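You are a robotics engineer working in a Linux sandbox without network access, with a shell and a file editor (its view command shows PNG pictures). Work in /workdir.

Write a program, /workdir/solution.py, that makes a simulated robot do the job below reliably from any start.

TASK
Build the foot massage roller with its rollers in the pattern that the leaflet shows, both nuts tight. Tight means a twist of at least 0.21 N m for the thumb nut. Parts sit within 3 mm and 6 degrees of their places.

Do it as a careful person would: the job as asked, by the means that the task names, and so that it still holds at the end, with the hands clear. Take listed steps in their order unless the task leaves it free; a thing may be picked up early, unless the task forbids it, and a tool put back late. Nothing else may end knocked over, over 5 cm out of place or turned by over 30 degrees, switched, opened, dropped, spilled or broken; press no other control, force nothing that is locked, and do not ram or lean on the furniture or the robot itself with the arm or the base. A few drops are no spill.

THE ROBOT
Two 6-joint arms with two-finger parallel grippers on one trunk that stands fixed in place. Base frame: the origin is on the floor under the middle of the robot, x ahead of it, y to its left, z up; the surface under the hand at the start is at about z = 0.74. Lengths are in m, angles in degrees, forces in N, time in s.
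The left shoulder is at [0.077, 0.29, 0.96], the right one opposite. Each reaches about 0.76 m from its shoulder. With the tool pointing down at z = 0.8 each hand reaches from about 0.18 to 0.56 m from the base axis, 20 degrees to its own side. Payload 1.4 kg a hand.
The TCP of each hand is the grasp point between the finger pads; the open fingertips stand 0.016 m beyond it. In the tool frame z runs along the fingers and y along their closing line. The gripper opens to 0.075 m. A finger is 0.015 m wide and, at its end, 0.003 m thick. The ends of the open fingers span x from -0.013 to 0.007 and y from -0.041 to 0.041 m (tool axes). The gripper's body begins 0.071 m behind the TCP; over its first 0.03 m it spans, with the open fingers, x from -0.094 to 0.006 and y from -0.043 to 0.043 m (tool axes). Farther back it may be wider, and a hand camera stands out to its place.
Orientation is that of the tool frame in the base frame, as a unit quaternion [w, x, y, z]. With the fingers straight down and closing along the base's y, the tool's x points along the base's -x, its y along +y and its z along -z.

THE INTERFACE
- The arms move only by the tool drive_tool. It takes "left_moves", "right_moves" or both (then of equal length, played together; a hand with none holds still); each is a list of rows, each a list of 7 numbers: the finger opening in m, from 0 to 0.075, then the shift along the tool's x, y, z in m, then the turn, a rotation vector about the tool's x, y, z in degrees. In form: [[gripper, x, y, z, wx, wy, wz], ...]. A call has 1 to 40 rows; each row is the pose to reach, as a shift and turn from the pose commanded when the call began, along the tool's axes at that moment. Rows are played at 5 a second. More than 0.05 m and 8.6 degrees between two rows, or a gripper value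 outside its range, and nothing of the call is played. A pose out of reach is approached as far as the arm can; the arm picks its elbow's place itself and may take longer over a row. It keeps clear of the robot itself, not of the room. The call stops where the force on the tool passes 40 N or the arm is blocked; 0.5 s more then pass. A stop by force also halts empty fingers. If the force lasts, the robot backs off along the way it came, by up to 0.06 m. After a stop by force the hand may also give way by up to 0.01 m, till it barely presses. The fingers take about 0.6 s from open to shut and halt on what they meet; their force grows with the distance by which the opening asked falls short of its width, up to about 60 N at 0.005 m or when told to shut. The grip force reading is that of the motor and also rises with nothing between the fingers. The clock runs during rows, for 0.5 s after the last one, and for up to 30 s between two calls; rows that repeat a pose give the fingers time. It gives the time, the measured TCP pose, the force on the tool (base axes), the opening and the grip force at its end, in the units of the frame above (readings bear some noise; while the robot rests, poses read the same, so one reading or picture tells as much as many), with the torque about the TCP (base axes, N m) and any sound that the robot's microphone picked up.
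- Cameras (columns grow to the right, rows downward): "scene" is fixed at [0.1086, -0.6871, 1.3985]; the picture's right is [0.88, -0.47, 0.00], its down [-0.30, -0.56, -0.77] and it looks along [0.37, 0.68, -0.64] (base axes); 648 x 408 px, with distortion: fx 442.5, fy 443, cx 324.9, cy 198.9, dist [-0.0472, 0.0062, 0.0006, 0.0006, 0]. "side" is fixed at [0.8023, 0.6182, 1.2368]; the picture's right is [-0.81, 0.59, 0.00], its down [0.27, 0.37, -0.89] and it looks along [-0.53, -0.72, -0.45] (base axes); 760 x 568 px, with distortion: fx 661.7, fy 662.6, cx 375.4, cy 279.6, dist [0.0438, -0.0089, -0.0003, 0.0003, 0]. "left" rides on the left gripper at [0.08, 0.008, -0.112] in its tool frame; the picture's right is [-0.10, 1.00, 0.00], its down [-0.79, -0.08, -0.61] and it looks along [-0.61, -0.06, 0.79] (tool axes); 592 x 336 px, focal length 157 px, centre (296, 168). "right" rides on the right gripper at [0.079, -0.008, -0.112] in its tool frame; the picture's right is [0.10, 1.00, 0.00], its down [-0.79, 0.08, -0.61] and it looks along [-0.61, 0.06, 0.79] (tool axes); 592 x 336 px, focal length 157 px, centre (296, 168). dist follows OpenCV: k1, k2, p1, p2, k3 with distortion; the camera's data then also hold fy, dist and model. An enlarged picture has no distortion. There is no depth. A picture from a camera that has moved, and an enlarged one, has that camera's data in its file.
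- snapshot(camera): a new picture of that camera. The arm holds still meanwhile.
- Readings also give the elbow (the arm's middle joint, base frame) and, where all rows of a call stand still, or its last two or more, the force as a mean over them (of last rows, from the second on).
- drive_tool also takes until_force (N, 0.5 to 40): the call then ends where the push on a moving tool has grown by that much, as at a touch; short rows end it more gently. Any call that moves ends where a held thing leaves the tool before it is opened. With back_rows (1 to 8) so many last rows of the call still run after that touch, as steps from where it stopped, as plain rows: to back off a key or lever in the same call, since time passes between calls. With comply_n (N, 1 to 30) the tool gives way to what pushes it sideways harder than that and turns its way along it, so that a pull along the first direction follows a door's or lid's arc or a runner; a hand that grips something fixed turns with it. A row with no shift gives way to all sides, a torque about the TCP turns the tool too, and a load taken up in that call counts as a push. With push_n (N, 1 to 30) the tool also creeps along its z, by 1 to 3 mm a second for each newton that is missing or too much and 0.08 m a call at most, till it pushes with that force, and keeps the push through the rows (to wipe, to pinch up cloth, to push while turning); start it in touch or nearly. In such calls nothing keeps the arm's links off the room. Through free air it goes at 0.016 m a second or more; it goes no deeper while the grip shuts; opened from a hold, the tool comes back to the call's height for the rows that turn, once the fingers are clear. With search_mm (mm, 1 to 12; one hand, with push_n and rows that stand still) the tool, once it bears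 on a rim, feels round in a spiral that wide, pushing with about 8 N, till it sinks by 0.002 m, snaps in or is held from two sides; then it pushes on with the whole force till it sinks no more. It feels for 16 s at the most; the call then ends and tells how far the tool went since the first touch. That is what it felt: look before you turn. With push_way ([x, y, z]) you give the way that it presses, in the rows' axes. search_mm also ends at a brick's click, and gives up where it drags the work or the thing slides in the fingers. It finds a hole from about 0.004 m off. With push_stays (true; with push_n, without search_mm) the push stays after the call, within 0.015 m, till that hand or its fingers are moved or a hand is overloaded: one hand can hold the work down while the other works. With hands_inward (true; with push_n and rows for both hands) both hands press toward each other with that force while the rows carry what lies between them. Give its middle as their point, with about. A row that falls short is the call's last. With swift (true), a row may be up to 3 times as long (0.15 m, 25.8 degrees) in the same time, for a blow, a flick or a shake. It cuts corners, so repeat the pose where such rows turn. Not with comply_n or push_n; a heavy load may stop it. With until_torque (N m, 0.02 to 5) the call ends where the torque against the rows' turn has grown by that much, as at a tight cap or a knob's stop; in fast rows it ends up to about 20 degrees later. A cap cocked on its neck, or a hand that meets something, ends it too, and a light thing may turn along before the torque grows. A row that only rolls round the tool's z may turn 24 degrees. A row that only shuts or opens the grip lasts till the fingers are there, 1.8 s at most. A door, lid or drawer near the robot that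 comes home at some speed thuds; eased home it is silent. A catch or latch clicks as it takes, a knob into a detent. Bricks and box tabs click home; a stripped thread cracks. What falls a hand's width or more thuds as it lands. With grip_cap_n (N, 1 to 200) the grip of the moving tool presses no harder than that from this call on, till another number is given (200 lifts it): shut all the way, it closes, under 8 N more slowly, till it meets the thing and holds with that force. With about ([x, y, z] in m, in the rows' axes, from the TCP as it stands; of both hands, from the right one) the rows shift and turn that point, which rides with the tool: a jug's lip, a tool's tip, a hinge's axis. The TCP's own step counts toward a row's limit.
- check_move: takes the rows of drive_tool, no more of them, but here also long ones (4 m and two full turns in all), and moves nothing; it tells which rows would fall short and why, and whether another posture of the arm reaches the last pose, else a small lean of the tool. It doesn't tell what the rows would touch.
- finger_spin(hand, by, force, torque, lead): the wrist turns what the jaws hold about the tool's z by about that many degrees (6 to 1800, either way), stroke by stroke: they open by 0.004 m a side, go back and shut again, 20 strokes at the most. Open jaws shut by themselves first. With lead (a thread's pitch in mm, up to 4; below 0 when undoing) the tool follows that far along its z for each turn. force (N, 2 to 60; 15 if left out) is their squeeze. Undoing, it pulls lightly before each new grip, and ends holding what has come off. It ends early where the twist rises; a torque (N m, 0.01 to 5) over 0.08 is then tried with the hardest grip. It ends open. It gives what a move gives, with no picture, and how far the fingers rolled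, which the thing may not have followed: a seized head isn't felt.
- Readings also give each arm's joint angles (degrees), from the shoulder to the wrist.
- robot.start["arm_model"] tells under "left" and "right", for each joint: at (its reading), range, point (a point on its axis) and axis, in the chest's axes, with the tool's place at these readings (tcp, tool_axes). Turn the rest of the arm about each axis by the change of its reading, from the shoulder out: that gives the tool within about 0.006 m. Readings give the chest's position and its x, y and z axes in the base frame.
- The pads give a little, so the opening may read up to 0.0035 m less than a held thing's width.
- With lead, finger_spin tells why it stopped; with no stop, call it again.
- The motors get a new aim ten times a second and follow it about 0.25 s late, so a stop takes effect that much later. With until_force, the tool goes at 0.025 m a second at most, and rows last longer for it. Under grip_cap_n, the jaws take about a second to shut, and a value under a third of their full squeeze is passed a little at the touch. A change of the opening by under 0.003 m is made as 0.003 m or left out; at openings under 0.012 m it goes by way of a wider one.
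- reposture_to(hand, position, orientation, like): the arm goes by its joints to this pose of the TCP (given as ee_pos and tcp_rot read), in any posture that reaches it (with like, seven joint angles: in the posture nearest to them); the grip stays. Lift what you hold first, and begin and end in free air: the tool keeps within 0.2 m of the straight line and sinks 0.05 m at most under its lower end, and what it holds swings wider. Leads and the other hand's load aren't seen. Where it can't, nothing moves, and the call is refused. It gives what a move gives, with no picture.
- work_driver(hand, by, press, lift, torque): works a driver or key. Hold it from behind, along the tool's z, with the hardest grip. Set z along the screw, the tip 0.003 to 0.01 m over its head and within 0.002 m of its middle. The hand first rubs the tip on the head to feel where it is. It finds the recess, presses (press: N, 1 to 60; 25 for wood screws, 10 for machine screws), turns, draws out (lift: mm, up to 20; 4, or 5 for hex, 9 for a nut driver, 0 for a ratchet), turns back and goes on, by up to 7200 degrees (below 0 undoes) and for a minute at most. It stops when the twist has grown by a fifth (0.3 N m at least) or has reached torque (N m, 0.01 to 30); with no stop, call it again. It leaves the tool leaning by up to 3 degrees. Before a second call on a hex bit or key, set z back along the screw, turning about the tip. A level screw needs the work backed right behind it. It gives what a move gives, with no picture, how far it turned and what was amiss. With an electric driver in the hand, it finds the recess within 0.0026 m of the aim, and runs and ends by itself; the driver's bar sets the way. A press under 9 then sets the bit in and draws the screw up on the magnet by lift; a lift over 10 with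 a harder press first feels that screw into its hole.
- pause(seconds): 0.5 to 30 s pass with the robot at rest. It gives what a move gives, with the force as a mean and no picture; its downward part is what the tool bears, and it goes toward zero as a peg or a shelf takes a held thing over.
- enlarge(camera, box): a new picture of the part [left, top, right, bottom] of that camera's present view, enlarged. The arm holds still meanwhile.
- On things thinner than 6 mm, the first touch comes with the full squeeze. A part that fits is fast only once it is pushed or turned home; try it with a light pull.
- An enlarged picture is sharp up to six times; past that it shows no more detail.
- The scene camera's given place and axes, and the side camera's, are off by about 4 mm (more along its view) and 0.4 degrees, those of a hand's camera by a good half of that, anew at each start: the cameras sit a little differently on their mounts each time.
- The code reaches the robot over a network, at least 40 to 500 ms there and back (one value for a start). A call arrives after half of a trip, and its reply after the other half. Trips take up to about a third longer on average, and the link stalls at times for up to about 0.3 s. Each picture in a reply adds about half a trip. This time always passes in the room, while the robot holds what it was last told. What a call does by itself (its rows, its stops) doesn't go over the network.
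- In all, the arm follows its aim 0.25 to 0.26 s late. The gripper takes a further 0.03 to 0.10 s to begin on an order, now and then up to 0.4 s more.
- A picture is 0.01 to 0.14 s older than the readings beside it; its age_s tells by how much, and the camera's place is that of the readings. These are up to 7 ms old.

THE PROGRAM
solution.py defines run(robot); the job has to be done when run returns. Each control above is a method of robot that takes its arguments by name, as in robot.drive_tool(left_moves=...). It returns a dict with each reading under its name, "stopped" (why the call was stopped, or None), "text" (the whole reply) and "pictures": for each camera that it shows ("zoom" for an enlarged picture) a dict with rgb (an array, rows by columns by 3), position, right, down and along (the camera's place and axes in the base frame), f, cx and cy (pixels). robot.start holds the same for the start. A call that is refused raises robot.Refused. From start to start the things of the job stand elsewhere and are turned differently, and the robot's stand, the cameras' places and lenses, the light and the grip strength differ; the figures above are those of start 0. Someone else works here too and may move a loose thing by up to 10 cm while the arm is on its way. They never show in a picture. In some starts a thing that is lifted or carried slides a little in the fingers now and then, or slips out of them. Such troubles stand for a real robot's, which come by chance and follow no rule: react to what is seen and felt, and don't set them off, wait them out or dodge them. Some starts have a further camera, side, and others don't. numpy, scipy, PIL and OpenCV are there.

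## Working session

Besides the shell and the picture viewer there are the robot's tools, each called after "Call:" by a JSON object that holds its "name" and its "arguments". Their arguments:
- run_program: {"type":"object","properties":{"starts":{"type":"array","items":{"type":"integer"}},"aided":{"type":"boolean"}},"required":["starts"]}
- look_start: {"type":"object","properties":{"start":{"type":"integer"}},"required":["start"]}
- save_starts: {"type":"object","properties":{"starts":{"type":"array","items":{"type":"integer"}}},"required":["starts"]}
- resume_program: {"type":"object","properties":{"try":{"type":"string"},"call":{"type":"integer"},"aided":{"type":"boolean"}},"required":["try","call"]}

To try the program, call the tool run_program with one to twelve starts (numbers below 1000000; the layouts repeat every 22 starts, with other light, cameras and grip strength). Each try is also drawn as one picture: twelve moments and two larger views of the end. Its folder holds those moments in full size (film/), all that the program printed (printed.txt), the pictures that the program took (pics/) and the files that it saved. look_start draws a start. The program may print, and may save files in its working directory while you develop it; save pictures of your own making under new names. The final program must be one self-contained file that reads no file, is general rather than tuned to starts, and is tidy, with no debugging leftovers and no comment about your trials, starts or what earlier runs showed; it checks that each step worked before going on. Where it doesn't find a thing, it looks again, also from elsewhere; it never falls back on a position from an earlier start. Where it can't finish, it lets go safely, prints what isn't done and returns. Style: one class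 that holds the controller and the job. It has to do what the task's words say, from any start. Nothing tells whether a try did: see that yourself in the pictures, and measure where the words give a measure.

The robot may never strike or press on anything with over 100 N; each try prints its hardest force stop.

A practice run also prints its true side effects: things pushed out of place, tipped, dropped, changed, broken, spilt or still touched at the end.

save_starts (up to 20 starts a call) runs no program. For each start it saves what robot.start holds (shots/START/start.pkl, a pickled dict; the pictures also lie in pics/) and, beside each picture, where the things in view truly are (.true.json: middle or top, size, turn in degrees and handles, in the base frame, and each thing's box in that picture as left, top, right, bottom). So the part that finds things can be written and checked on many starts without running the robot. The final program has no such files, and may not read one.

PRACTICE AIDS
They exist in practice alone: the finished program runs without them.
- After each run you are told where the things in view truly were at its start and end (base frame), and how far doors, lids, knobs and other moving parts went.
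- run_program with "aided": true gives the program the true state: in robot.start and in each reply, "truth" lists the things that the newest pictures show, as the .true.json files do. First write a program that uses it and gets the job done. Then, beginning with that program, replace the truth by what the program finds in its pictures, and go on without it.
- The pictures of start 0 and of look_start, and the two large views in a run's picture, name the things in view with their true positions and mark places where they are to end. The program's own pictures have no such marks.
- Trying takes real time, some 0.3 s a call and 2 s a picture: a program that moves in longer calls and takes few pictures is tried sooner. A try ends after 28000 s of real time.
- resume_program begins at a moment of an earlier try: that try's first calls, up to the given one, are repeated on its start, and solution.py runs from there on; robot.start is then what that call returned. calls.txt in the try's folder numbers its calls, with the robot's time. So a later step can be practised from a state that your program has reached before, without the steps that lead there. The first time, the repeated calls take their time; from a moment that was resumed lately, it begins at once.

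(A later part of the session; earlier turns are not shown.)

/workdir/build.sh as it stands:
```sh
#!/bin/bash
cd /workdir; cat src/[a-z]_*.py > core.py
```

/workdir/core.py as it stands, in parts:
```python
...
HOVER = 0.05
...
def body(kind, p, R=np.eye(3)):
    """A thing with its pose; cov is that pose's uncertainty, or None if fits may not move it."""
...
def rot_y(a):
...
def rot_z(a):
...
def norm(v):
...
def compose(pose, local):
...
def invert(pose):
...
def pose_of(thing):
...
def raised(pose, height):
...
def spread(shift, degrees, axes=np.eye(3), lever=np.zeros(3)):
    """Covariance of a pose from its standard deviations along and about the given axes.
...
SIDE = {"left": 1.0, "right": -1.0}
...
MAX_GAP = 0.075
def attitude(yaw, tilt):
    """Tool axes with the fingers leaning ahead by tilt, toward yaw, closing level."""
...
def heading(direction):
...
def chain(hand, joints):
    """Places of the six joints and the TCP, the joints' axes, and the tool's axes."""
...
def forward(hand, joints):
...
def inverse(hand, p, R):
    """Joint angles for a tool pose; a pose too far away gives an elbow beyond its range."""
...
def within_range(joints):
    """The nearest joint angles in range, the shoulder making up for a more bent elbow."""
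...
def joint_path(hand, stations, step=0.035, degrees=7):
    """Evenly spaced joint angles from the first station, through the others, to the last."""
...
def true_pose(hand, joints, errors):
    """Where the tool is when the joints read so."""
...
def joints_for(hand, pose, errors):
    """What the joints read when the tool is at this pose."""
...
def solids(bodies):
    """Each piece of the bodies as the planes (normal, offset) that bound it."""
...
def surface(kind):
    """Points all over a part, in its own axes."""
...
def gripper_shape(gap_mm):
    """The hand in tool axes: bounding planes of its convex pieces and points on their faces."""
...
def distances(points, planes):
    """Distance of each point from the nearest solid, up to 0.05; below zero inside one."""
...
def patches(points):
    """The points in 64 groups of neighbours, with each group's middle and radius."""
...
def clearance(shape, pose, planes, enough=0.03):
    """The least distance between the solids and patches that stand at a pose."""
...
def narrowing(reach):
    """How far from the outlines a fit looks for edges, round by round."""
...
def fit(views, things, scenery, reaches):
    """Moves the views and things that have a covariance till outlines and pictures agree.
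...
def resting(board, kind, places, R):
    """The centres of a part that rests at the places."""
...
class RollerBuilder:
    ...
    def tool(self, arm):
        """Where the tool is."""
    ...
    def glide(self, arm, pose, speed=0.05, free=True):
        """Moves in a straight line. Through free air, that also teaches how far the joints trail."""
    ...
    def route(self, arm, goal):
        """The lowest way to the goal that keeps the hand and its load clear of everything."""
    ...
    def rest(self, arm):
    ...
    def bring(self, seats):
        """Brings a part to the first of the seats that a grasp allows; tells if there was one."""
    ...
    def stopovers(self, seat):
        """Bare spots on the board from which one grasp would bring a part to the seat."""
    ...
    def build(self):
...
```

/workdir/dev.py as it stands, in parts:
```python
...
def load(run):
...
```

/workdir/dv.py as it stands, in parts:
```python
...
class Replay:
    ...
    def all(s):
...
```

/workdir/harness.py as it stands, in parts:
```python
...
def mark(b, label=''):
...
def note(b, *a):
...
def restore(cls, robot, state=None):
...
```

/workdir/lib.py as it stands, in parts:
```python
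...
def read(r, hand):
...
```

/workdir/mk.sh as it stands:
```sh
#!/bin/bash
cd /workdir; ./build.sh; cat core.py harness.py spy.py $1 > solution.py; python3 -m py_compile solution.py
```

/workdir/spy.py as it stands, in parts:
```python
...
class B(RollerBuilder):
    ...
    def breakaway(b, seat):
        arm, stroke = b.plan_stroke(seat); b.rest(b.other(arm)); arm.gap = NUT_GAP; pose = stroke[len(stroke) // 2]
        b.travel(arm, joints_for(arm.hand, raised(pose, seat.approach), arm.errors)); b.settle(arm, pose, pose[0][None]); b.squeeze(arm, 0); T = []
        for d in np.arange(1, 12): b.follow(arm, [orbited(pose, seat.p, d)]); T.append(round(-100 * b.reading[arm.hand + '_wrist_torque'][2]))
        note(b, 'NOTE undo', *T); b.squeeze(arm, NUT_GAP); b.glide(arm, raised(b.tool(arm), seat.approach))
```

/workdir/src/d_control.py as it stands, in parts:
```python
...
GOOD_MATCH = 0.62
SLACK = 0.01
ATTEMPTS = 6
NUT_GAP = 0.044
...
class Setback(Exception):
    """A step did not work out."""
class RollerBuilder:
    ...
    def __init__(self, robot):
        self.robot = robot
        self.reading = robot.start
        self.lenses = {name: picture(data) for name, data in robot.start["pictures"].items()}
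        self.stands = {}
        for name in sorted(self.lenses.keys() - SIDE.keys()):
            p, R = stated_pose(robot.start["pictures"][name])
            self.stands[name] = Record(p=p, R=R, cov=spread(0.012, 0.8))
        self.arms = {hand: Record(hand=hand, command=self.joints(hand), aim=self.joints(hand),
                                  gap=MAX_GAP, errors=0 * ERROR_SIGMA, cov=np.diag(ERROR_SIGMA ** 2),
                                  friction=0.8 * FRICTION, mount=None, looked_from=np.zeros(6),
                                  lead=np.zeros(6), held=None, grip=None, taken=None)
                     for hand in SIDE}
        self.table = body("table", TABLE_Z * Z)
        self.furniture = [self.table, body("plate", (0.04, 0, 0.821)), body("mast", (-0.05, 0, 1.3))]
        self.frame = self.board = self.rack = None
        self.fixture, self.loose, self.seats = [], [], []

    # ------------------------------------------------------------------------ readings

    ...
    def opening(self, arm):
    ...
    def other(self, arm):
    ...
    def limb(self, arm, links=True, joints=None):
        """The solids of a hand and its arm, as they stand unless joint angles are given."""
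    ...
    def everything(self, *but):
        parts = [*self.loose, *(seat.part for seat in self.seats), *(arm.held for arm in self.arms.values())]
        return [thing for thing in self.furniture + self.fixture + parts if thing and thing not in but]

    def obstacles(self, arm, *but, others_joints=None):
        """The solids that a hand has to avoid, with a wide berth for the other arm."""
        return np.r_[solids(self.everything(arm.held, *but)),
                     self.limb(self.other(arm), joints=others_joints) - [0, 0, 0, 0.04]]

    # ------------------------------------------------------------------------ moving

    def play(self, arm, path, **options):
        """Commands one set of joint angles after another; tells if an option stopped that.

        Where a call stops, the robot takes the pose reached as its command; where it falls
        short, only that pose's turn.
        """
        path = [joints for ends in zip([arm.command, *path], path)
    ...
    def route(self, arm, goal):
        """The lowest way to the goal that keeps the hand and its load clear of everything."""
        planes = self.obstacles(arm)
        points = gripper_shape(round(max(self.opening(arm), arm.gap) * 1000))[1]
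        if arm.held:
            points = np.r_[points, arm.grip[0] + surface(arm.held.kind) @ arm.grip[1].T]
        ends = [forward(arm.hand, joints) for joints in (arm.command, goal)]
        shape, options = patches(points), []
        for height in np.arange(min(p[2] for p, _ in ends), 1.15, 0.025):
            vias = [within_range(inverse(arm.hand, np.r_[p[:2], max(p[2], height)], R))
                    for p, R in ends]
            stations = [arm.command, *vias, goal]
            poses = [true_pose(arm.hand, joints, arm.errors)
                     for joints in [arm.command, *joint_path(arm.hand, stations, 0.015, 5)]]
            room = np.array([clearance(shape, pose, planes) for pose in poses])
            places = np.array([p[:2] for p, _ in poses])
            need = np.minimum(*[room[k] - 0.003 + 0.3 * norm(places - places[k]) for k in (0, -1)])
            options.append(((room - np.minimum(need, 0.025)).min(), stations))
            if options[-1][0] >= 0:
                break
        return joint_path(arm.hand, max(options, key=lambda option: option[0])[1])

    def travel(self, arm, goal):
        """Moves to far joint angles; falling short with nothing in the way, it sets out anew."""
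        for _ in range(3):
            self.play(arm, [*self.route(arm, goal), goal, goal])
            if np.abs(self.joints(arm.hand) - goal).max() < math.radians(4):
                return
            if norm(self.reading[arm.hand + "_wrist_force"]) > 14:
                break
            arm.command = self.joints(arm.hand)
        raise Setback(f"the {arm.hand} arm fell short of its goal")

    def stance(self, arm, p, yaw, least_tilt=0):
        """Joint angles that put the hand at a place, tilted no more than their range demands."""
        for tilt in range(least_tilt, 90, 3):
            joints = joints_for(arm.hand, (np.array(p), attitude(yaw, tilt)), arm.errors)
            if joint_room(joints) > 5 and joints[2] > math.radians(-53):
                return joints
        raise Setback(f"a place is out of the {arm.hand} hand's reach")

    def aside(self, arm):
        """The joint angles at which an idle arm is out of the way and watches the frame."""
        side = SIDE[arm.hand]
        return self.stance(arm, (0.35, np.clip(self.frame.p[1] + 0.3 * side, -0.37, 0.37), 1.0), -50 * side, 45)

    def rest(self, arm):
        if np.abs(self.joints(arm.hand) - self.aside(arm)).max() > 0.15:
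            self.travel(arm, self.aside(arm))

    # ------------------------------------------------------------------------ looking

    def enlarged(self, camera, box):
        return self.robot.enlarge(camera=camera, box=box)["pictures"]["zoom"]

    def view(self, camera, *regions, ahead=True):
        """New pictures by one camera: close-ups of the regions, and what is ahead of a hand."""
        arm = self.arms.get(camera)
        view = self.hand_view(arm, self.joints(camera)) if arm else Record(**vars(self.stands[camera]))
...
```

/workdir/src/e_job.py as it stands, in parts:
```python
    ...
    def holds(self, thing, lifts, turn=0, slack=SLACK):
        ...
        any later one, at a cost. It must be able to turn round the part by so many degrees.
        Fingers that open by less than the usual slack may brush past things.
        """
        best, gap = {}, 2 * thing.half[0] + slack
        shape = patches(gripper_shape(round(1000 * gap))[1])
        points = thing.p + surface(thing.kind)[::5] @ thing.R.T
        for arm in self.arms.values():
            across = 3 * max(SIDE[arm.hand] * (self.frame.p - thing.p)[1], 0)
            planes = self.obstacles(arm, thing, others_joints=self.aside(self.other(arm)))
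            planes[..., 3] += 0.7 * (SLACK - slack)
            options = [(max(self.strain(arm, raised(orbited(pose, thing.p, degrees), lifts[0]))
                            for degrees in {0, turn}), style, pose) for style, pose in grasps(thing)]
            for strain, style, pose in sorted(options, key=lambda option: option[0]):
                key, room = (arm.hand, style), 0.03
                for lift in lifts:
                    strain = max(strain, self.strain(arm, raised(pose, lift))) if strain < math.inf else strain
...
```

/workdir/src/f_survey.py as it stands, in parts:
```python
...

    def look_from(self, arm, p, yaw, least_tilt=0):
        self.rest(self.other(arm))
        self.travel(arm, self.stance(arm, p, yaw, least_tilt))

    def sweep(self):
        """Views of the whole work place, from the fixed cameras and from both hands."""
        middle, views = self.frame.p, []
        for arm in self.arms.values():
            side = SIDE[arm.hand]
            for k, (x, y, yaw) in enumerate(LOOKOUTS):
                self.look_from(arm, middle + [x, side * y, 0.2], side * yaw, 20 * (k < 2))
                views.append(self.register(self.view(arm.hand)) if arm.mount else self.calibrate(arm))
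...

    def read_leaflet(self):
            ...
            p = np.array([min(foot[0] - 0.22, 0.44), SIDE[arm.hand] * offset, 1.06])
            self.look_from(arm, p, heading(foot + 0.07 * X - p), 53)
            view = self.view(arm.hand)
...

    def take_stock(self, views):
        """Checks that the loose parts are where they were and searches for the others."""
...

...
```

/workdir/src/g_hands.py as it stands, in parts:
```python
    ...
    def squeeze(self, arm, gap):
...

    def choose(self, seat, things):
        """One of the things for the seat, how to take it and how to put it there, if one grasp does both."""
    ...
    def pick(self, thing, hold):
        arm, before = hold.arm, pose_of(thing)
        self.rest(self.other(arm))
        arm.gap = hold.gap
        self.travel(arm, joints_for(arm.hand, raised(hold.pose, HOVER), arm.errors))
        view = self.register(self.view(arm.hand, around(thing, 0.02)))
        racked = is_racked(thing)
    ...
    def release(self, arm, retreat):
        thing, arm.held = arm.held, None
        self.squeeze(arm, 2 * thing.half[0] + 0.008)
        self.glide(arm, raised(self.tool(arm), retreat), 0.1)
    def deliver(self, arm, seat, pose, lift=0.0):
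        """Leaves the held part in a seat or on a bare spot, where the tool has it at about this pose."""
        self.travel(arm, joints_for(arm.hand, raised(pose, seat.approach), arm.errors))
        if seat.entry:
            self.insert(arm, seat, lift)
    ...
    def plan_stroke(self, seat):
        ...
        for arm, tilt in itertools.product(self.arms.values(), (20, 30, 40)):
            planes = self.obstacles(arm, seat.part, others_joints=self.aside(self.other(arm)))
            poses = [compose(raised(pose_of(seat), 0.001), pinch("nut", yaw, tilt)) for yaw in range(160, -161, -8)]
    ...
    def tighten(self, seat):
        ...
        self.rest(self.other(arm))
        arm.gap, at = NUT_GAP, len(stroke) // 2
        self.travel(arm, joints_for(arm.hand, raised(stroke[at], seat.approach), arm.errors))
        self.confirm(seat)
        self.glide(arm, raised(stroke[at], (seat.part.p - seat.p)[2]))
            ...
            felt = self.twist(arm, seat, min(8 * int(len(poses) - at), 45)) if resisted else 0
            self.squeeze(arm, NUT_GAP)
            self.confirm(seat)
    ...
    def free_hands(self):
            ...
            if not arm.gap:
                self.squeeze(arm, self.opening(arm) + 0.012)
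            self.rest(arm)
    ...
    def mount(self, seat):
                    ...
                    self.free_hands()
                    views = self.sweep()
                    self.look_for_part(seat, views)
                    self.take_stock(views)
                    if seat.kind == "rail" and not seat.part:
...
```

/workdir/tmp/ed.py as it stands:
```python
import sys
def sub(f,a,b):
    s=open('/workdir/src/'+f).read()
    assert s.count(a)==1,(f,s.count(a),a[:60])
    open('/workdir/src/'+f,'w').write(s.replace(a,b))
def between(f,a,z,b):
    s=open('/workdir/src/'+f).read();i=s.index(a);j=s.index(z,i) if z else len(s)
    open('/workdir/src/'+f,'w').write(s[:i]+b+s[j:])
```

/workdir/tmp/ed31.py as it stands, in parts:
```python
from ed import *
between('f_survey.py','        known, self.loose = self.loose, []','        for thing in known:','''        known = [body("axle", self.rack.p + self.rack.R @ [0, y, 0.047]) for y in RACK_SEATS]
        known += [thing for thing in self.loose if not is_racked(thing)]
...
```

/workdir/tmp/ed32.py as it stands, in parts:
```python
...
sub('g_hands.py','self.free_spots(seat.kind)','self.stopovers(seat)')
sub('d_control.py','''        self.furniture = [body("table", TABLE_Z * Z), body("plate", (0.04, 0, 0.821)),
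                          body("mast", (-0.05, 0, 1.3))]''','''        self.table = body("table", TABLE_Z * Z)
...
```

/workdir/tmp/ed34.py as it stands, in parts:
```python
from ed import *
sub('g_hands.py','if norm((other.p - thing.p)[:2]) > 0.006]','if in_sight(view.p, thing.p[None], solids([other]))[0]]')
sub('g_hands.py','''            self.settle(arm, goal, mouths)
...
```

View /workdir/tmp/m0.png

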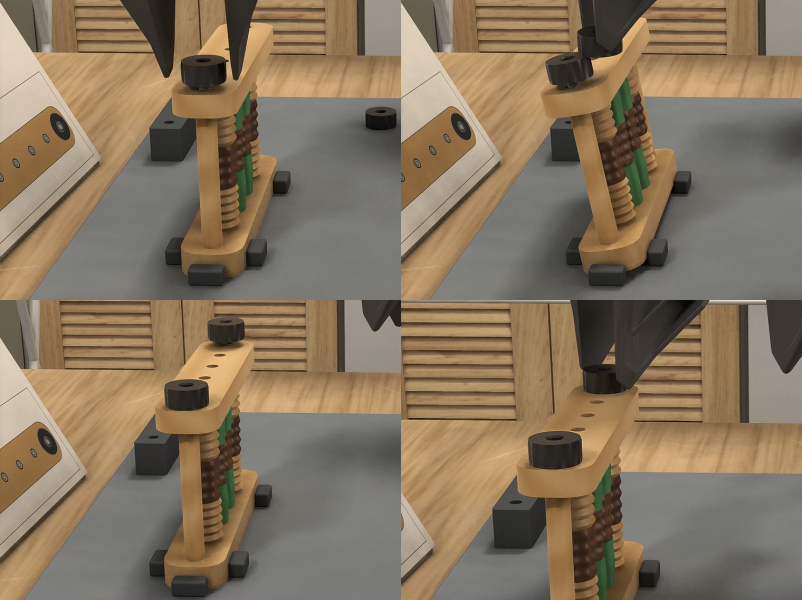

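```bash
cd /workdir/tmp && cat > e_.py <<'E'
from ed import *
between('d_control.py','''        ends = [forward(arm.hand, joints) for joints in (arm.command, goal)]''','''    def travel(''','''        start = self.joints(arm.hand)
        ends = [forward(arm.hand, joints) for joints in (start, goal)]
        shape, options = patches(points), []
        for height in np.arange(min(p[2] for p, _ in ends), 1.15, 0.02):
            vias = [within_range(inverse(arm.hand, np.r_[p[:2], max(p[2], height)], R))
                    for p, R in ends]
            stations = [start, *vias, goal]
            poses = [true_pose(arm.hand, joints, arm.errors)
                     for joints in [start, *joint_path(arm.hand, stations, 0.015, 5)]]
            room = np.array([clearance(shape, pose, planes, BERTH) for pose in poses])
            places = np.array([p[:2] for p, _ in poses])
            need = np.minimum(*[room[k] - 0.003 + norm(places - places[k]) for k in (0, -1)])
            options.append(((room - np.minimum(need, BERTH)).min(), stations))
            if options[-1][0] >= 0:
                break
        return joint_path(arm.hand, max(options, key=lambda option: option[0])[1])

''')
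sub('d_control.py','''SLACK = 0.01
''','''BERTH = 0.035
SLACK = 0.01
''')
sub('d_control.py','''self.limb(self.other(arm), joints=others_joints) - [0, 0, 0, 0.04]]''','''self.limb(self.other(arm), joints=others_joints) - [0, 0, 0, BERTH]]''')
sub('d_control.py','''        self.fixture, self.loose, self.seats = [], [], []
''','''        self.fixture, self.loose, self.seats = [], [], []
        self.sweeps = 0
''')
sub('f_survey.py','''        """Views of the whole work place, from the fixed cameras and from both hands."""
        middle, views = self.frame.p, []
''','''        """Views of the whole work place, by the fixed cameras and, from new places, by both hands."""
        middle, views, swerve = self.frame.p, [], math.sin(2 * self.sweeps)
        self.sweeps += 1
''')
sub('f_survey.py','''middle + [x, side * y, 0.2], side * yaw, 20 * (k < 2))''','''middle + [x, side * y + 0.025 * swerve, 0.2],
                               side * yaw + 12 * swerve, 20 * (k < 2))''')
sub('f_survey.py','''    def take_stock(self''','''    def check_frame(self, views):
        frame = body("frame", *pose_of(self.frame))
        frame.cov = spread(0.0005, 0.1)
        fit(views, [frame], self.everything(self.frame), narrowing(0.0015))
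        if frame.support < GOOD_MATCH:
            raise Setback("the base frame has left its place")

    def take_stock(self''')
sub('g_hands.py','''                    views = self.sweep()
''','''                    views = self.sweep()
                    self.check_frame(views)
''')
sub('g_hands.py','''    def choose(self''','''    def let_go(self, arm, gap):
        """Stops pushing, then opens the fingers."""
        self.play(arm, [self.joints(arm.hand)])
        self.squeeze(arm, gap)

    def choose(self''')
sub('g_hands.py','''        self.squeeze(arm, 2 * thing.half[0] + 0.008)''','''        self.let_go(arm, 2 * thing.half[0] + 0.008)''')
sub('g_hands.py','''            self.squeeze(arm, NUT_GAP)''','''            self.let_go(arm, NUT_GAP)''')
sub('g_hands.py','''                self.squeeze(arm, self.opening(arm) + 0.012)''','''                self.let_go(arm, min(self.opening(arm) + 0.012, MAX_GAP))''')
E
python3 e_.py; cd ..; ./build.sh; cat tmp/p3.py; sed -n 1,60p st.py
```

```text
from dv import *
import core
exec(open('harness.py').read());exec(open('spy.py').read())
R=Replay('029_start30');R.truth=[];type(R).n=property(lambda s:s.i)
import os
if not os.path.exists('tmp/S30n.pkl'):
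    b=B(R);b.prepare();open('tmp/S30n.pkl','wb').write(dumps(b))
rng=np.random.default_rng(int(sys.argv[1]))
for s in map(int,sys.argv[2:]):
    b=restore(B,R,open('tmp/S30n.pkl','rb').read());o=origin(s);d=(o-b.frame.p)*[1,1,0]
    b.fixture=fixture(o);b.frame,b.board,b.rack=b.fixture
    b.furniture=b.furniture[:4];b.furniture[3].p=b.furniture[3].p+d
    if s==6: b.furniture+=[body('cloth',(x,y,.762)) for x in(.56,.59,.62) for y in (.53,.56)]
    for t in b.seats: t.p=t.p+d
    b.loose=true_things(s,b.fixture)+[body('rail',o+[.08,0,.76])]
    for a in b.arms.values(): a.errors[OFFSET]=rng.normal(size=6)*ERROR_SIGMA[OFFSET]
    out=[];t0=time.time()
    b.pick=lambda thing,take:(b.loose.remove(thing),out.append(f"{'' if is_upright(thing) else 'L'}{take.arm.hand[0]}{take.style[0]}"))
    def dl(arm,seat,pose,lift):
        if not seat.entry: b.loose.append(body(seat.kind,seat.p,seat.R));out.append(f'->{(seat.p-o)[:2]}{seat.R[:,2]}')
    b.deliver=dl
    for seat in b.seats[:16]:
        if seat.kind=='axle': b.loose.remove([t for t in b.loose if t.kind=='axle'][0])
        elif not (b.bring([seat]) or len(sys.argv)!=6 and b.bring(b.stopovers(seat)) and b.bring([seat])): 
            out.append('FAIL');K=lambda H:sorted({(k[0][0],k[1][0]) for k in H})
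            for t in b.loose:
                if t.kind==seat.kind: print(t.p*1e3,is_upright(t),K(b.holds(t,(HOVER,0),slack=.005)),[(u.kind,((u.p-t.p)[:2]*1e3).round()) for u in b.everything(t) if norm(u.p-t.p)<.07])
        seat.part=body(seat.kind,seat.p,seat.R)
    print(s,*out,round(time.time()-t0),flush=True)
import sys,re,glob
import numpy as np
def vec(s): return np.array([float(x) for x in s.split()])
for f in sorted(glob.glob(f'runs/{sys.argv[1]}*/notes.txt')):
    L=open(f).read().split('\n');out=[];cur=None;extra=[];t0=0
    for l in L:
        m=re.match(r'(\d+) t(\d+) +(\S+) ?(.*)',l)
        if not m:
            continue
        n,t,k,r=int(m[1]),int(m[2]),m[3],m[4]
        if k=='choose':
            w=r.split();cur=[w[0]+('L' if 'LYING' in r else '')+':'];out.append(cur)
        elif k=='seen':
            v=vec(re.findall(r'\[([-\d. e]+)\]',r)[0]);s=float(r.split()[-1]);cur.append('s')
            if np.linalg.norm(v[:3])>7 or np.linalg.norm(v[3:])>5 or s<.65: extra.append(f'{n} seen {v} {s}')
        elif k=='lower': cur.append('.pwW'[r.count('pushed')] if 'True' in r else 'X')
        elif k in('SETBACK','twist','leans','stroke','NOTE') or (k=='stock' and 'False' in r) or (k=='MARK' and 'DONE' in r): extra.append(f'{n} t{t} {k} {r}')
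        elif k=='pick' and float(r.split()[0])<.55: extra.append(f'{n} pick {r[:10]}')
        elif k=='empty' and float(r.split()[0])>.33: extra.append(f'{n} empty {r}')
        elif k=='part' and 'True' in r and float(r.split()[2])<.53: extra.append(f'{n} part {r[:28]}')
    print('==',f.split('/')[1],' '.join(''.join(c) for c in out));print('   '+' | '.join(extra))
```

```bash
cd /workdir && cat > tmp/p4.py <<'E'
from tmp.r2 import *
import core,builtins
LOG=[]
def mx(*a,**k):
    r=builtins.max(*a,**k)
    if k and isinstance(r,tuple) and len(r)==2 and isinstance(r[1],list): LOG.append(r)
    return r
core.max=mx
class K(RollerBuilder):
    def joints(b,h): return b.arms[h].command
    def opening(b,arm): return 2*arm.held.half[0] if arm.held else arm.gap
    def play(b,arm,path,**k):
        arm.command=path[-1];b.rows+=len(path)
        if arm.held: arm.held.p,arm.held.R=compose(b.tool(arm),arm.grip)
    def travel(b,arm,goal):
        super().travel(arm,goal);m,st=LOG[-1];b.H.append(forward(arm.hand,st[1])[0][2])
        if m<-.001: b.out.append(f'{b.what}{arm.hand[0]}:{m*1e3:.0f}@{b.H[-1]:.2f}')
    def view(b,*a,**k): return Record(trusted=True)
    def register(b,v): return v
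    def pick(b,thing,hold):
        arm=hold.arm;b.what='rest';b.rest(b.other(arm));arm.gap=hold.gap;b.what='pick'+thing.kind[:2]
        b.travel(arm,joints_for(arm.hand,raised(hold.pose,HOVER),arm.errors));arm.held=thing;arm.grip=compose(invert(hold.pose),pose_of(thing));arm.gap=0;b.loose.remove(thing)
    def deliver(b,arm,seat,pose,lift=0):
        b.what='put'+seat.kind[:2];b.travel(arm,joints_for(arm.hand,raised(pose,seat.approach),arm.errors));arm.gap=2*seat.half[0]+.008;arm.held=None
        if not seat.entry: b.loose.append(body(seat.kind,seat.p,seat.R))
for run in sys.argv[1:]:
    S=pickle.load(open(f'runs/{run}/states.pkl','rb'));b=restore(K,Record(start=dict(time_s=0,left_ee_pos=0)),S[min(S)]);b.sweeps=0;b.out=[];b.H=[];b.rows=0;t0=time.process_time()
    for k in range(6):
        b.what=f'sw{k}'
        try: b.sweep()
        except Setback as e: b.out.append(str(e))
    b.rows=0;b.H=[];t0=time.process_time()
    for seat in b.seats:
        if not b.bring([seat]): b.out.append('nochoice')
        seat.part=body(seat.kind,seat.p,seat.R)
    print(run[-2:],b.frame.p[:2],b.rows,np.percentile(b.H,[50,90,100]),round(time.process_time()-t0),*b.out,flush=True)
E
(./py tmp/p4.py 032_start{46,50,53,54,56,57} > tmp/a.txt 2>&1 & ./py tmp/p4.py 032_start{60,64,65,61,63,59} > tmp/b.txt 2>&1; wait); cat tmp/a.txt tmp/b.txt | cut -c1-330
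```

```text
46 [0.45 0.07] 781 [0.97 1.02 1.1 ] 21 pickril:-9@1.03 putril:-2@0.96
50 [0.5  0.08] 660 [0.97 1.01 1.08] 18 putaxr:-18@1.05 nochoice nochoice picknul:-7@0.95 putnul:-7@0.95
53 [ 0.51 -0.08] 724 [0.96 1.03 1.09] 18 putaxr:-5@1.09 putaxr:-4@1.04
54 [0.45 0.08] 726 [0.97 1.01 1.1 ] 20 nochoice picknul:-36@1.00 putnul:-43@0.94
56 [ 0.5  -0.11] 629 [0.96 1.   1.08] 18 putaxr:-2@1.04 pickrir:-8@0.93 putrir:-17@0.95 putrir:-5@0.96 pickknr:-18@0.93 putknr:-21@0.95 putknl:-3@0.94 nochoice
57 [ 0.44 -0.02] 688 [0.96 1.   1.03] 21 putaxr:-5@1.03 putaxr:-4@1.03 putaxr:-4@1.03 pickflr:-4@0.94 putflr:-3@0.94 picknul:-32@1.00 putnul:-31@0.90
60 [0.51 0.02] 709 [0.97 1.01 1.07] 19 putaxr:-6@1.07 picknul:-13@0.95 putnul:-13@0.95
64 [ 0.45 -0.12] 633 [0.96 1.   1.06] 20 putaxr:-1@1.06 pickflr:-13@1.00 putflr:-22@0.95 nochoice
65 [ 0.39 -0.02] 800 [0.96 1.04 1.11] 23 putaxr:-5@1.04 putaxr:-1@1.04 putaxr:-4@1.04 putaxr:-5@1.04 pickknr:-29@1.09 putknr:-29@0.87 picknul:-29@1.11 putnul:-27@0.91
61 [ 0.4  -0.12] 724 [0.96 1.   1.08] 21 putaxr:-3@1.06 putaxr:-3@1.06 putril:-1@1.08
63 [0.45 0.02] 772 [0.97 1.   1.07] 19 putaxr:-2@1.05 putaxr:-4@1.03 picknul:-36@1.00 putnul:-39@0.89
59 [ 0.4  -0.11] 646 [0.96 1.01 1.05] 20 putaxr:-1@1.03 putaxr:-1@1.05 pickrir:-12@0.93 putrir:-18@0.95 nochoice
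```

```bash
cd /workdir && python3 - <<'E'
s=open('tmp/p4.py').read()
s=s.replace("LOG.append(r)","LOG.append(r);OPT[:]=a[0]").replace("LOG=[]","LOG=[];OPT=[]")
s=s.replace("""        super().travel(arm,goal);m,st=LOG[-1]""","""        b.route(arm,goal)
        if LOG[-1][0]<-.02:
            print(b.what,forward(arm.hand,arm.command)[0],np.degrees(arm.command).round(),forward(arm.hand,goal)[0],np.degrees(goal).round(),[round(o[0]*1e3) for o in OPT])
            pts=gripper_shape(round(max(b.opening(arm),arm.gap)*1000))[1];sh=patches(pts);o=[]
            for j in joint_path(arm.hand,LOG[-1][1],.03,10):
                P=true_pose(arm.hand,j,arm.errors);c,k=min([(clearance(sh,P,solids([t]),.035),t.kind) for t in b.everything(arm.held)]+[(clearance(sh,P,b.limb(b.other(arm))-[0,0,0,.035],.035),'ARM')])
                o.append(f'{k[:3]}{c*1e3:.0f}' if c<.035 else '-')
            print('   ',*o)
        super().travel(arm,goal);m,st=LOG[-1]""").replace("range(6)","range(1)")
open('tmp/p5.py','w').write(s)
E
./py tmp/p5.py 032_start{54,65,56} | cut -c1-260
```

```text
picknu [0.35 0.37 1.  ] [ 30.  -2.  17. -23. -44. -80.] [ 0.37 -0.14  0.82] [-52.  53. -25. -49. -21. -48.] [-42, -43, -36, -40, -37, -38, -39, -44, -55, -56, -58, -60, -62, -61, -59, -58, -56]
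    - - - - - - - - - - rai31 rai24 rai16 rai8 rai2 rai15 rai30 ARM8 ARM-8 ARM-11 ARM4
putnu [ 0.37 -0.14  0.82] [-52.  53. -25. -49. -21. -48.] [0.44 0.16 0.93] [-26.  20.   4. -42.  25.  48.] [-43, -43, -43, -43, -45, -43, -43, -46, -55, -57, -58, -61, -61, -61, -59, -57, -56]
    ARM-13 ARM-25 ARM-31 ARM-28 ARM-19 ARM4 ARM29 - fra33 fra33 fra33 fra34 - - - fra31 fra29 fra19
54 [0.45 0.08] 726 [0.97 1.01 1.1 ] 23 nochoice picknul:-36@1.00 putnul:-43@0.94
pickkn [ 0.35 -0.32  1.  ] [-21. -12.  25. -34.  42.  60.] [0.23 0.19 0.83] [ 70.  51. -24. -49.   4.   6.] [-34, -29, -29, -31, -33, -38, -44, -43, -34, -34, -33, -31, -29, -29, -30, -31]
    - - - - - - - - - - - - - - - - - ARM32 ARM21 ARM20 ARM17 ARM7 ARM6 ARM-0 ARM-6 ARM-0 ARM8 ARM13 ARM20
putkn [0.23 0.19 0.83] [ 70.  51. -24. -49.   4.   6.] [ 0.39 -0.04  0.92] [ 36.  28.  -7. -35.  16.  50.] [-33, -30, -29, -29, -31, -37, -43, -43, -35, -34, -33, -31, -29, -29, -30, -30]
    ARM15 ARM12 ARM9 ARM9 ARM18 ARM30 fra28 fra17 axl12 axl16 axl21 axl25
picknu [0.36 0.28 1.01] [ 12. -14.  27. -41. -39. -52.] [ 0.27 -0.22  0.83] [-67.  52. -21. -63.  -2.  -1.] [-43, -43, -34, -30, -31, -32, -31, -38, -38, -31, -30, -30, -30, -29, -29, -29, -29]
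    - - - - - - - - - - - - - - - - - - - ARM31 ARM17 ARM7 ARM7 ARM4 ARM0 ARM0 ARM8 ARM19
putnu [ 0.27 -0.22  0.83] [-67.  52. -21. -63.  -2.  -1.] [0.39 0.06 0.93] [-41.  17.   7. -47.  23.  49.] [-43, -41, -37, -30, -27, -28, -30, -36, -37, -32, -31, -30, -30, -29, -28, -28, -29]
    ARM8 ARM-1 ARM2 ARM14 ARM19 rai25 rai18 rai21 rai24 rai26 rai27 fra18 fra19
65 [ 0.39 -0.02] 800 [0.96 1.04 1.11] 28 putaxr:-5@1.04 putaxr:-1@1.04 putaxr:-4@1.04 putaxr:-5@1.04 pickknr:-29@1.09 putknr:-29@0.87 picknul:-29@1.11 putnul:-27@0.91
putkn [0.41 0.07 0.83] [ 48.  42.  -6. -66.  -3.  -3.] [ 0.5  -0.11  0.92] [ 19.  39. -23. -31.  27.  61.] [-38, -38, -35, -31, -28, -26, -21, -24, -29, -32, -38, -37, -36, -38, -39, -39, -39]
    ARM19 ARM10 ARM6 ARM8 ARM25 - - fra34 fra34 - - axl25
56 [ 0.5  -0.11] 629 [0.96 1.   1.08] 21 putaxr:-2@1.04 pickrir:-8@0.93 putrir:-17@0.95 putrir:-5@0.96 pickknr:-18@0.93 putknr:-21@0.95 putknl:-3@0.94 nochoice
```

```bash
cd /workdir/tmp && cat > e_.py <<'E'
from ed import *
between('d_control.py','''    def obstacles(self''','''    # ------------------------------------------------------------------------ moving''','''    def obstacles(self, arm, work, *but):
        """The solids that a hand has to avoid at a place of work, with a berth for the idle arm."""
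        idle = self.other(arm)
        return np.r_[solids(self.everything(*but)),
                     self.limb(idle, joints=self.aside(idle, work)) - [0, 0, 0, BERTH]]

''')
sub('d_control.py','''        planes = self.obstacles(arm)
''','''        planes = np.r_[solids(self.everything(arm.held)), self.limb(self.other(arm)) - [0, 0, 0, 0.01]]
''')
sub('d_control.py','''            options.append(((room - np.minimum(need, BERTH)).min(), stations))
            if options[-1][0] >= 0:
                break
        return joint_path(arm.hand, max(options, key=lambda option: option[0])[1])
''','''            options.append((np.sum(np.maximum(np.minimum(need, BERTH) - room, 0) ** 3), stations))
            if not options[-1][0]:
                break
        return joint_path(arm.hand, min(options, key=lambda option: option[0])[1])
''')
between('d_control.py','''    def aside(self''','''    # ------------------------------------------------------------------------ looking''','''    def aside(self, arm, *places):
        """The joint angles at which an idle arm keeps away from the places and watches the frame."""
        side = SIDE[arm.hand]
        y = max([min(side * self.frame.p[1] + 0.3, 0.37), *(min(side * p[1] + 0.22, 0.47) for p in places)])
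        return self.stance(arm, (0.35, side * y, 1.0), -50 * side, 45)

    def rest(self, arm, *places):
        goal = self.aside(arm, *places)
        if np.abs(self.joints(arm.hand) - goal).max() > 0.15:
            self.travel(arm, goal)

    def reach(self, arm, goal):
        """Travels to joint angles; the other arm makes way for that, then comes near to watch."""
        ends = [forward(arm.hand, joints)[0] for joints in (self.joints(arm.hand), goal)]
        self.rest(self.other(arm), *ends)
        self.travel(arm, goal)
        self.rest(self.other(arm), ends[1])

    def hover(self, arm, pose, height):
        self.reach(arm, joints_for(arm.hand, raised(pose, height), arm.errors))

''')
sub('e_job.py','''self.obstacles(arm, thing, others_joints=self.aside(self.other(arm)))''','''self.obstacles(arm, thing.p, thing)''')
sub('g_hands.py','''self.obstacles(arm, seat.part, others_joints=self.aside(self.other(arm)))''','''self.obstacles(arm, seat.p, seat.part)''')
sub('f_survey.py','''    def look_from(self, arm, p, yaw, least_tilt=0):
        self.rest(self.other(arm))
        self.travel(arm, self.stance(arm, p, yaw, least_tilt))

''','')
sub('f_survey.py','''                self.look_from(arm, middle + [x, side * y + 0.025 * swerve, 0.2],
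                               side * yaw + 12 * swerve, 20 * (k < 2))
''','''                p = middle + [x, side * y + 0.025 * swerve, 0.2]
                self.reach(arm, self.stance(arm, p, side * yaw + 12 * swerve, 20 * (k < 2)))
''')
sub('f_survey.py','''self.look_from(arm, p, heading(foot + 0.07 * X - p), 53)''','''self.reach(arm, self.stance(arm, p, heading(foot + 0.07 * X - p), 53))''')
sub('d_control.py','''def stance(self, arm, p, yaw, least_tilt=0):''','''def stance(self, arm, p, yaw, least_tilt):''')
sub('g_hands.py','''        self.rest(self.other(arm))
        arm.gap = hold.gap
        self.travel(arm, joints_for(arm.hand, raised(hold.pose, HOVER), arm.errors))
''','''        arm.gap = hold.gap
        self.hover(arm, hold.pose, HOVER)
''')
sub('g_hands.py','''        self.travel(arm, joints_for(arm.hand, raised(pose, seat.approach), arm.errors))
''','''        self.hover(arm, pose, seat.approach)
''')
sub('g_hands.py','''        self.rest(self.other(arm))
        arm.gap, at = NUT_GAP, len(stroke) // 2
        self.travel(arm, joints_for(arm.hand, raised(stroke[at], seat.approach), arm.errors))
''','''        arm.gap, at = NUT_GAP, len(stroke) // 2
        self.hover(arm, stroke[at], seat.approach)
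''')
E
python3 e_.py; cd ..; ./build.sh; python3 - <<'E'
s=open('/workdir/tmp/p4.py').read()
a=s.index('def mx');z=s.index('class K');s=s[:a]+s[z:]
a=s.index('    def travel');z=s.index('    def view')
s=s[:a]+'''    def travel(b,arm,goal):
        path=[arm.command,*b.route(arm,goal)];pts=gripper_shape(round(max(b.opening(arm),arm.gap)*1000))[1]
        if arm.held: pts=np.r_[pts,arm.grip[0]+surface(arm.held.kind)@arm.grip[1].T]
        sh=patches(pts);P=[true_pose(arm.hand,j,arm.errors) for j in [path[0],*joint_path(arm.hand,path,.015,5)]];pl=np.array([p[:2] for p,_ in P]);b.H.append(max(p[2] for p,_ in P))
        for name,S in(('',solids(b.everything(arm.held))),('ARM',b.limb(b.other(arm)))):
            room=np.array([clearance(sh,p,S,.035) for p in P]);need=np.minimum(.035,np.minimum(*[room[k]-.003+norm(pl-pl[k]) for k in(0,-1)]));k=(room-need).argmin()
            if (room-need)[k]<-.008: b.out.append(f'{b.what}{arm.hand[0]}{name}:{room[k]*1e3:.0f}/{need[k]*1e3:.0f}')
        L=min(distances(np.concatenate([np.linspace(a,c,6) for a,c in zip(q[1:5],q[2:6])]),b.limb(b.other(arm))).min() for q in [chain(arm.hand,j)[0] for j in path])
        if L<.05: b.out.append(f'{b.what}LINK{L*1e3:.0f}')
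        b.play(arm,path)
'''+s[z:]
s=s.replace("b.what='rest';b.rest(b.other(arm));","").replace("b.travel(arm,joints_for(arm.hand,raised(hold.pose,HOVER),arm.errors))","b.hover(arm,hold.pose,HOVER)").replace("b.travel(arm,joints_for(arm.hand,raised(pose,seat.approach),arm.errors))","b.hover(arm,pose,seat.approach)").replace("range(6)","range(3)")
open('/workdir/tmp/p4.py','w').write(s)
E
(./py tmp/p4.py 032_start{46,50,53,54,56,57} > tmp/a.txt 2>&1 & ./py tmp/p4.py 032_start{60,64,65,61,63,59} > tmp/b.txt 2>&1; wait); cat tmp/a.txt tmp/b.txt | cut -c1-330
```

```text
46 [0.45 0.07] 775 [1.   1.01 1.09] 21 pickril:25/35
50 [0.5  0.08] 628 [1.   1.02 1.07] 17 putaxr:17/35 nochoice nochoice
Traceback (most recent call last):
  File "/workdir/tmp/p4.py", line 36, in <module>
    if not b.bring([seat]): b.out.append('nochoice')
           ~~~~~~~^^^^^^^^
  File "/workdir/core.py", line 1604, in bring
    choice = self.choose(seat, self.loose)
  File "/workdir/core.py", line 1438, in choose
    for key, take in self.holds(thing, (HOVER, 0), slack=slack).items() if key in puts]
                     ~~~~~~~~~~^^^^^^^^^^^^^^^^^^^^^^^^^^^^^^^^
  File "/workdir/core.py", line 1303, in holds
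    planes = self.obstacles(arm, thing.p, thing)
  File "/workdir/core.py", line 1049, in obstacles
    self.limb(idle, joints=self.aside(idle, work)) - [0, 0, 0, BERTH]]
                           ~~~~~~~~~~^^^^^^^^^^^^
  File "/workdir/core.py", line 1161, in aside
    return self.stance(arm, (0.35, side * y, 1.0), -50 * side, 45)
           ~~~~~~~~~~~^^^^^^^^^^^^^^^^^^^^^^^^^^^^^^^^^^^^^^^^^^^^
  File "/workdir/core.py", line 1155, in stance
    raise Setback(f"a place is out of the {arm.hand} hand's reach")
core.Setback: a place is out of the left hand's reach
Traceback (most recent call last):
  File "/workdir/tmp/p4.py", line 36, in <module>
    if not b.bring([seat]): b.out.append('nochoice')
           ~~~~~~~^^^^^^^^
  File "/workdir/core.py", line 1604, in bring
    choice = self.choose(seat, self.loose)
  File "/workdir/core.py", line 1438, in choose
    for key, take in self.holds(thing, (HOVER, 0), slack=slack).items() if key in puts]
                     ~~~~~~~~~~^^^^^^^^^^^^^^^^^^^^^^^^^^^^^^^^
  File "/workdir/core.py", line 1303, in holds
    planes = self.obstacles(arm, thing.p, thing)
  File "/workdir/core.py", line 1049, in obstacles
    self.limb(idle, joints=self.aside(idle, work)) - [0, 0, 0, BERTH]]
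                           ~~~~~~~~~~^^^^^^^^^^^^
  File "/workdir/core.py", line 1161, in aside
    return self.stance(arm, (0.35, side * y, 1.0), -50 * side, 45)
           ~~~~~~~~~~~^^^^^^^^^^^^^^^^^^^^^^^^^^^^^^^^^^^^^^^^^^^^
  File "/workdir/core.py", line 1155, in stance
    raise Setback(f"a place is out of the {arm.hand} hand's reach")
core.Setback: a place is out of the left hand's reach
```

```bash
cd /workdir/tmp && cat > e_.py <<'E'
from ed import *
sub('d_control.py','''(0.35, side * y, 1.0), -50 * side, 45)''','''(0.35, side * y, 1.0), side * np.interp(y, (0.37, 0.47), (-50, -30)), 45)''')
E
python3 e_.py; cd ..; ./build.sh; ./py - <<'E'
from dv import *
for y in (.15,.25,.37,.42,.47): print(y,np.degrees(inverse('left',np.array([.35,y,1]),attitude(np.interp(y,(.37,.47),(-50,-30)),45))))
E
(./py tmp/p4.py 032_start{46,50,53,54,56,57} > tmp/a.txt 2>&1 & ./py tmp/p4.py 032_start{60,64,65,61,63,59} > tmp/b.txt 2>&1; wait); cat tmp/a.txt tmp/b.txt | cut -c1-330
```

```text
0.15 [-19.66 -15.71  31.61 -56.69 -20.93 -22.48]
0.25 [  3.96 -16.46  30.38 -44.39 -34.88 -44.19]
0.37 [ 30.17  -2.94  17.16 -23.91 -44.16 -76.23]
0.42 [ 38.12  -0.59  14.99 -26.03 -43.79 -73.44]
0.47 [ 44.75   2.57  11.97 -29.28 -43.02 -68.92]
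46 [0.45 0.07] 775 [1.   1.01 1.09] 20 pickril:25/35
50 [0.5  0.08] 628 [1.   1.02 1.07] 18 putaxr:17/35 nochoice nochoice
53 [ 0.51 -0.08] 688 [0.98 1.04 1.1 ] 19
54 [0.45 0.08] 685 [1.   1.03 1.09] 21 nochoice
56 [ 0.5  -0.11] 643 [0.97 1.01 1.12] 18 nochoice
57 [ 0.44 -0.02] 652 [1.   1.01 1.04] 21
60 [0.51 0.02] 675 [0.99 1.02 1.08] 18
64 [ 0.45 -0.12] 603 [0.97 1.01 1.06] 20 nochoice
65 [ 0.39 -0.02] 765 [1.   1.01 1.04] 25
61 [ 0.4  -0.12] 694 [0.98 1.01 1.06] 23
63 [0.45 0.02] 734 [1.   1.01 1.08] 20
59 [ 0.4  -0.11] 606 [0.98 1.01 1.06] 21 nochoice
```

```bash
cd /workdir && cat > tmp/p6.py <<'E'
exec(open('tmp/p4.py').read().split('for run in sys.argv')[0])
rng=np.random.default_rng(1)
for run in sys.argv[1:]:
  S=pickle.load(open(f'runs/{run}/states.pkl','rb'));out=[]
  for trial in range(10):
    b=restore(K,Record(start=dict(time_s=0,left_ee_pos=0)),S[min(S)]);b.sweeps=0;b.out=[];b.H=[];b.rows=0
    n=[0,1,2,3,3,1,16,16,17,18][trial]
    for seat in b.seats[:n]:
        b.loose.remove(next(t for t in b.loose if t.kind==seat.kind));seat.part=body(seat.kind,seat.p,seat.R)
    seat=b.seats[n];b.loose=[t for t in b.loose if t.kind!=seat.kind]
    while 1:
        R=rot_z(rng.uniform(0,6.3))@(np.eye(3) if seat.kind!='axle' else rot_y(math.pi/2));p=resting(b.board,seat.kind,b.frame.p+rng.uniform([-.15,-.28,0],[.1,.25,0]),R)
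        if distances(p+surface(seat.kind)@R.T,solids(b.everything(b.board,b.table))).min()>.003: break
    b.loose.append(body(seat.kind,p,R))
    out.append(f"{n}:{'ok' if b.bring([seat]) else 'via' if b.bring(b.stopovers(seat)) and b.bring([seat]) else 'FAIL'+str((p-b.frame.p)[:2])+str(round(heading(R[:,2 if n<4 else 1])))}")
  print(run,b.frame.p[:2],*out,flush=True)
E
(./py tmp/p6.py 032_start{46,50,53} > tmp/a.txt 2>&1 & ./py tmp/p6.py 032_start{60,65,61} > tmp/b.txt 2>&1; wait); cat tmp/a.txt tmp/b.txt | cut -c1-330
```

```text
032_start46 [0.45 0.07] 0:ok 1:ok 2:ok 3:ok 3:ok 1:ok 16:ok 16:ok 17:ok 18:ok
032_start50 [0.5  0.08] 0:ok 1:ok 2:ok 3:ok 3:ok 1:ok 16:ok 16:ok 17:ok 18:ok
032_start53 [ 0.51 -0.08] 0:ok 1:ok 2:ok 3:ok 3:ok 1:ok 16:ok 16:ok 17:ok 18:ok
032_start60 [0.51 0.02] 0:ok 1:ok 2:ok 3:ok 3:ok 1:ok 16:ok 16:ok 17:via 18:ok
032_start65 [ 0.39 -0.02] 0:ok 1:ok 2:ok 3:ok 3:ok 1:ok 16:ok 16:ok 17:ok 18:ok
032_start61 [ 0.4  -0.12] 0:ok 1:ok 2:ok 3:ok 3:ok 1:ok 16:ok 16:ok 17:ok 18:ok
```

```bash
cd /workdir && ./py - <<'E'
from dv import *
print([Replay(f'032_start{s}').start['left_ee_pos'][0] for s in (46,50,59)])
E
cat > x5.py <<'E'
class D(B):
    def deliver(b, arm, seat, pose, lift=0.0):
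        k = b.seats.index(seat) if seat in b.seats else -1
        if k in b.drops:
            b.drops.remove(k); note(b, 'NOTE drop', k)
            if k < 4:
                p, R = b.tool(arm); b.glide(arm, (p + [-.07, 0, 0], R))
            b.squeeze(arm, 2 * seat.half[0] + .01); b.squeeze(arm, 0)
        super().deliver(arm, seat, pose, lift)
def main(robot):
    h = round(robot.start['left_ee_pos'][0] * 1e4)
    if h % 3 == 0: robot.start['pictures'].pop('side', None)
    b = D(robot); b.drops = [] if h in CLEAN else [[1, 17], [3, 13], [6, 16], [], [2, 18], []][h // 3 % 6]
    b.build()
    if b.seats and all(s.part for s in b.seats): mark(b, 'DONE')
E
```

```text
[0.3122, 0.3025, 0.3166]
```

```bash
cd /workdir && echo "CLEAN = (3122, 3025, 3166)" >> x5.py && sed -i 's/b.rest(b.other(arm)); arm.gap = NUT_GAP/arm.gap = NUT_GAP/' spy.py && ./mk.sh x5.py && ./py -c "import solution"
```

```text
(no output)
```

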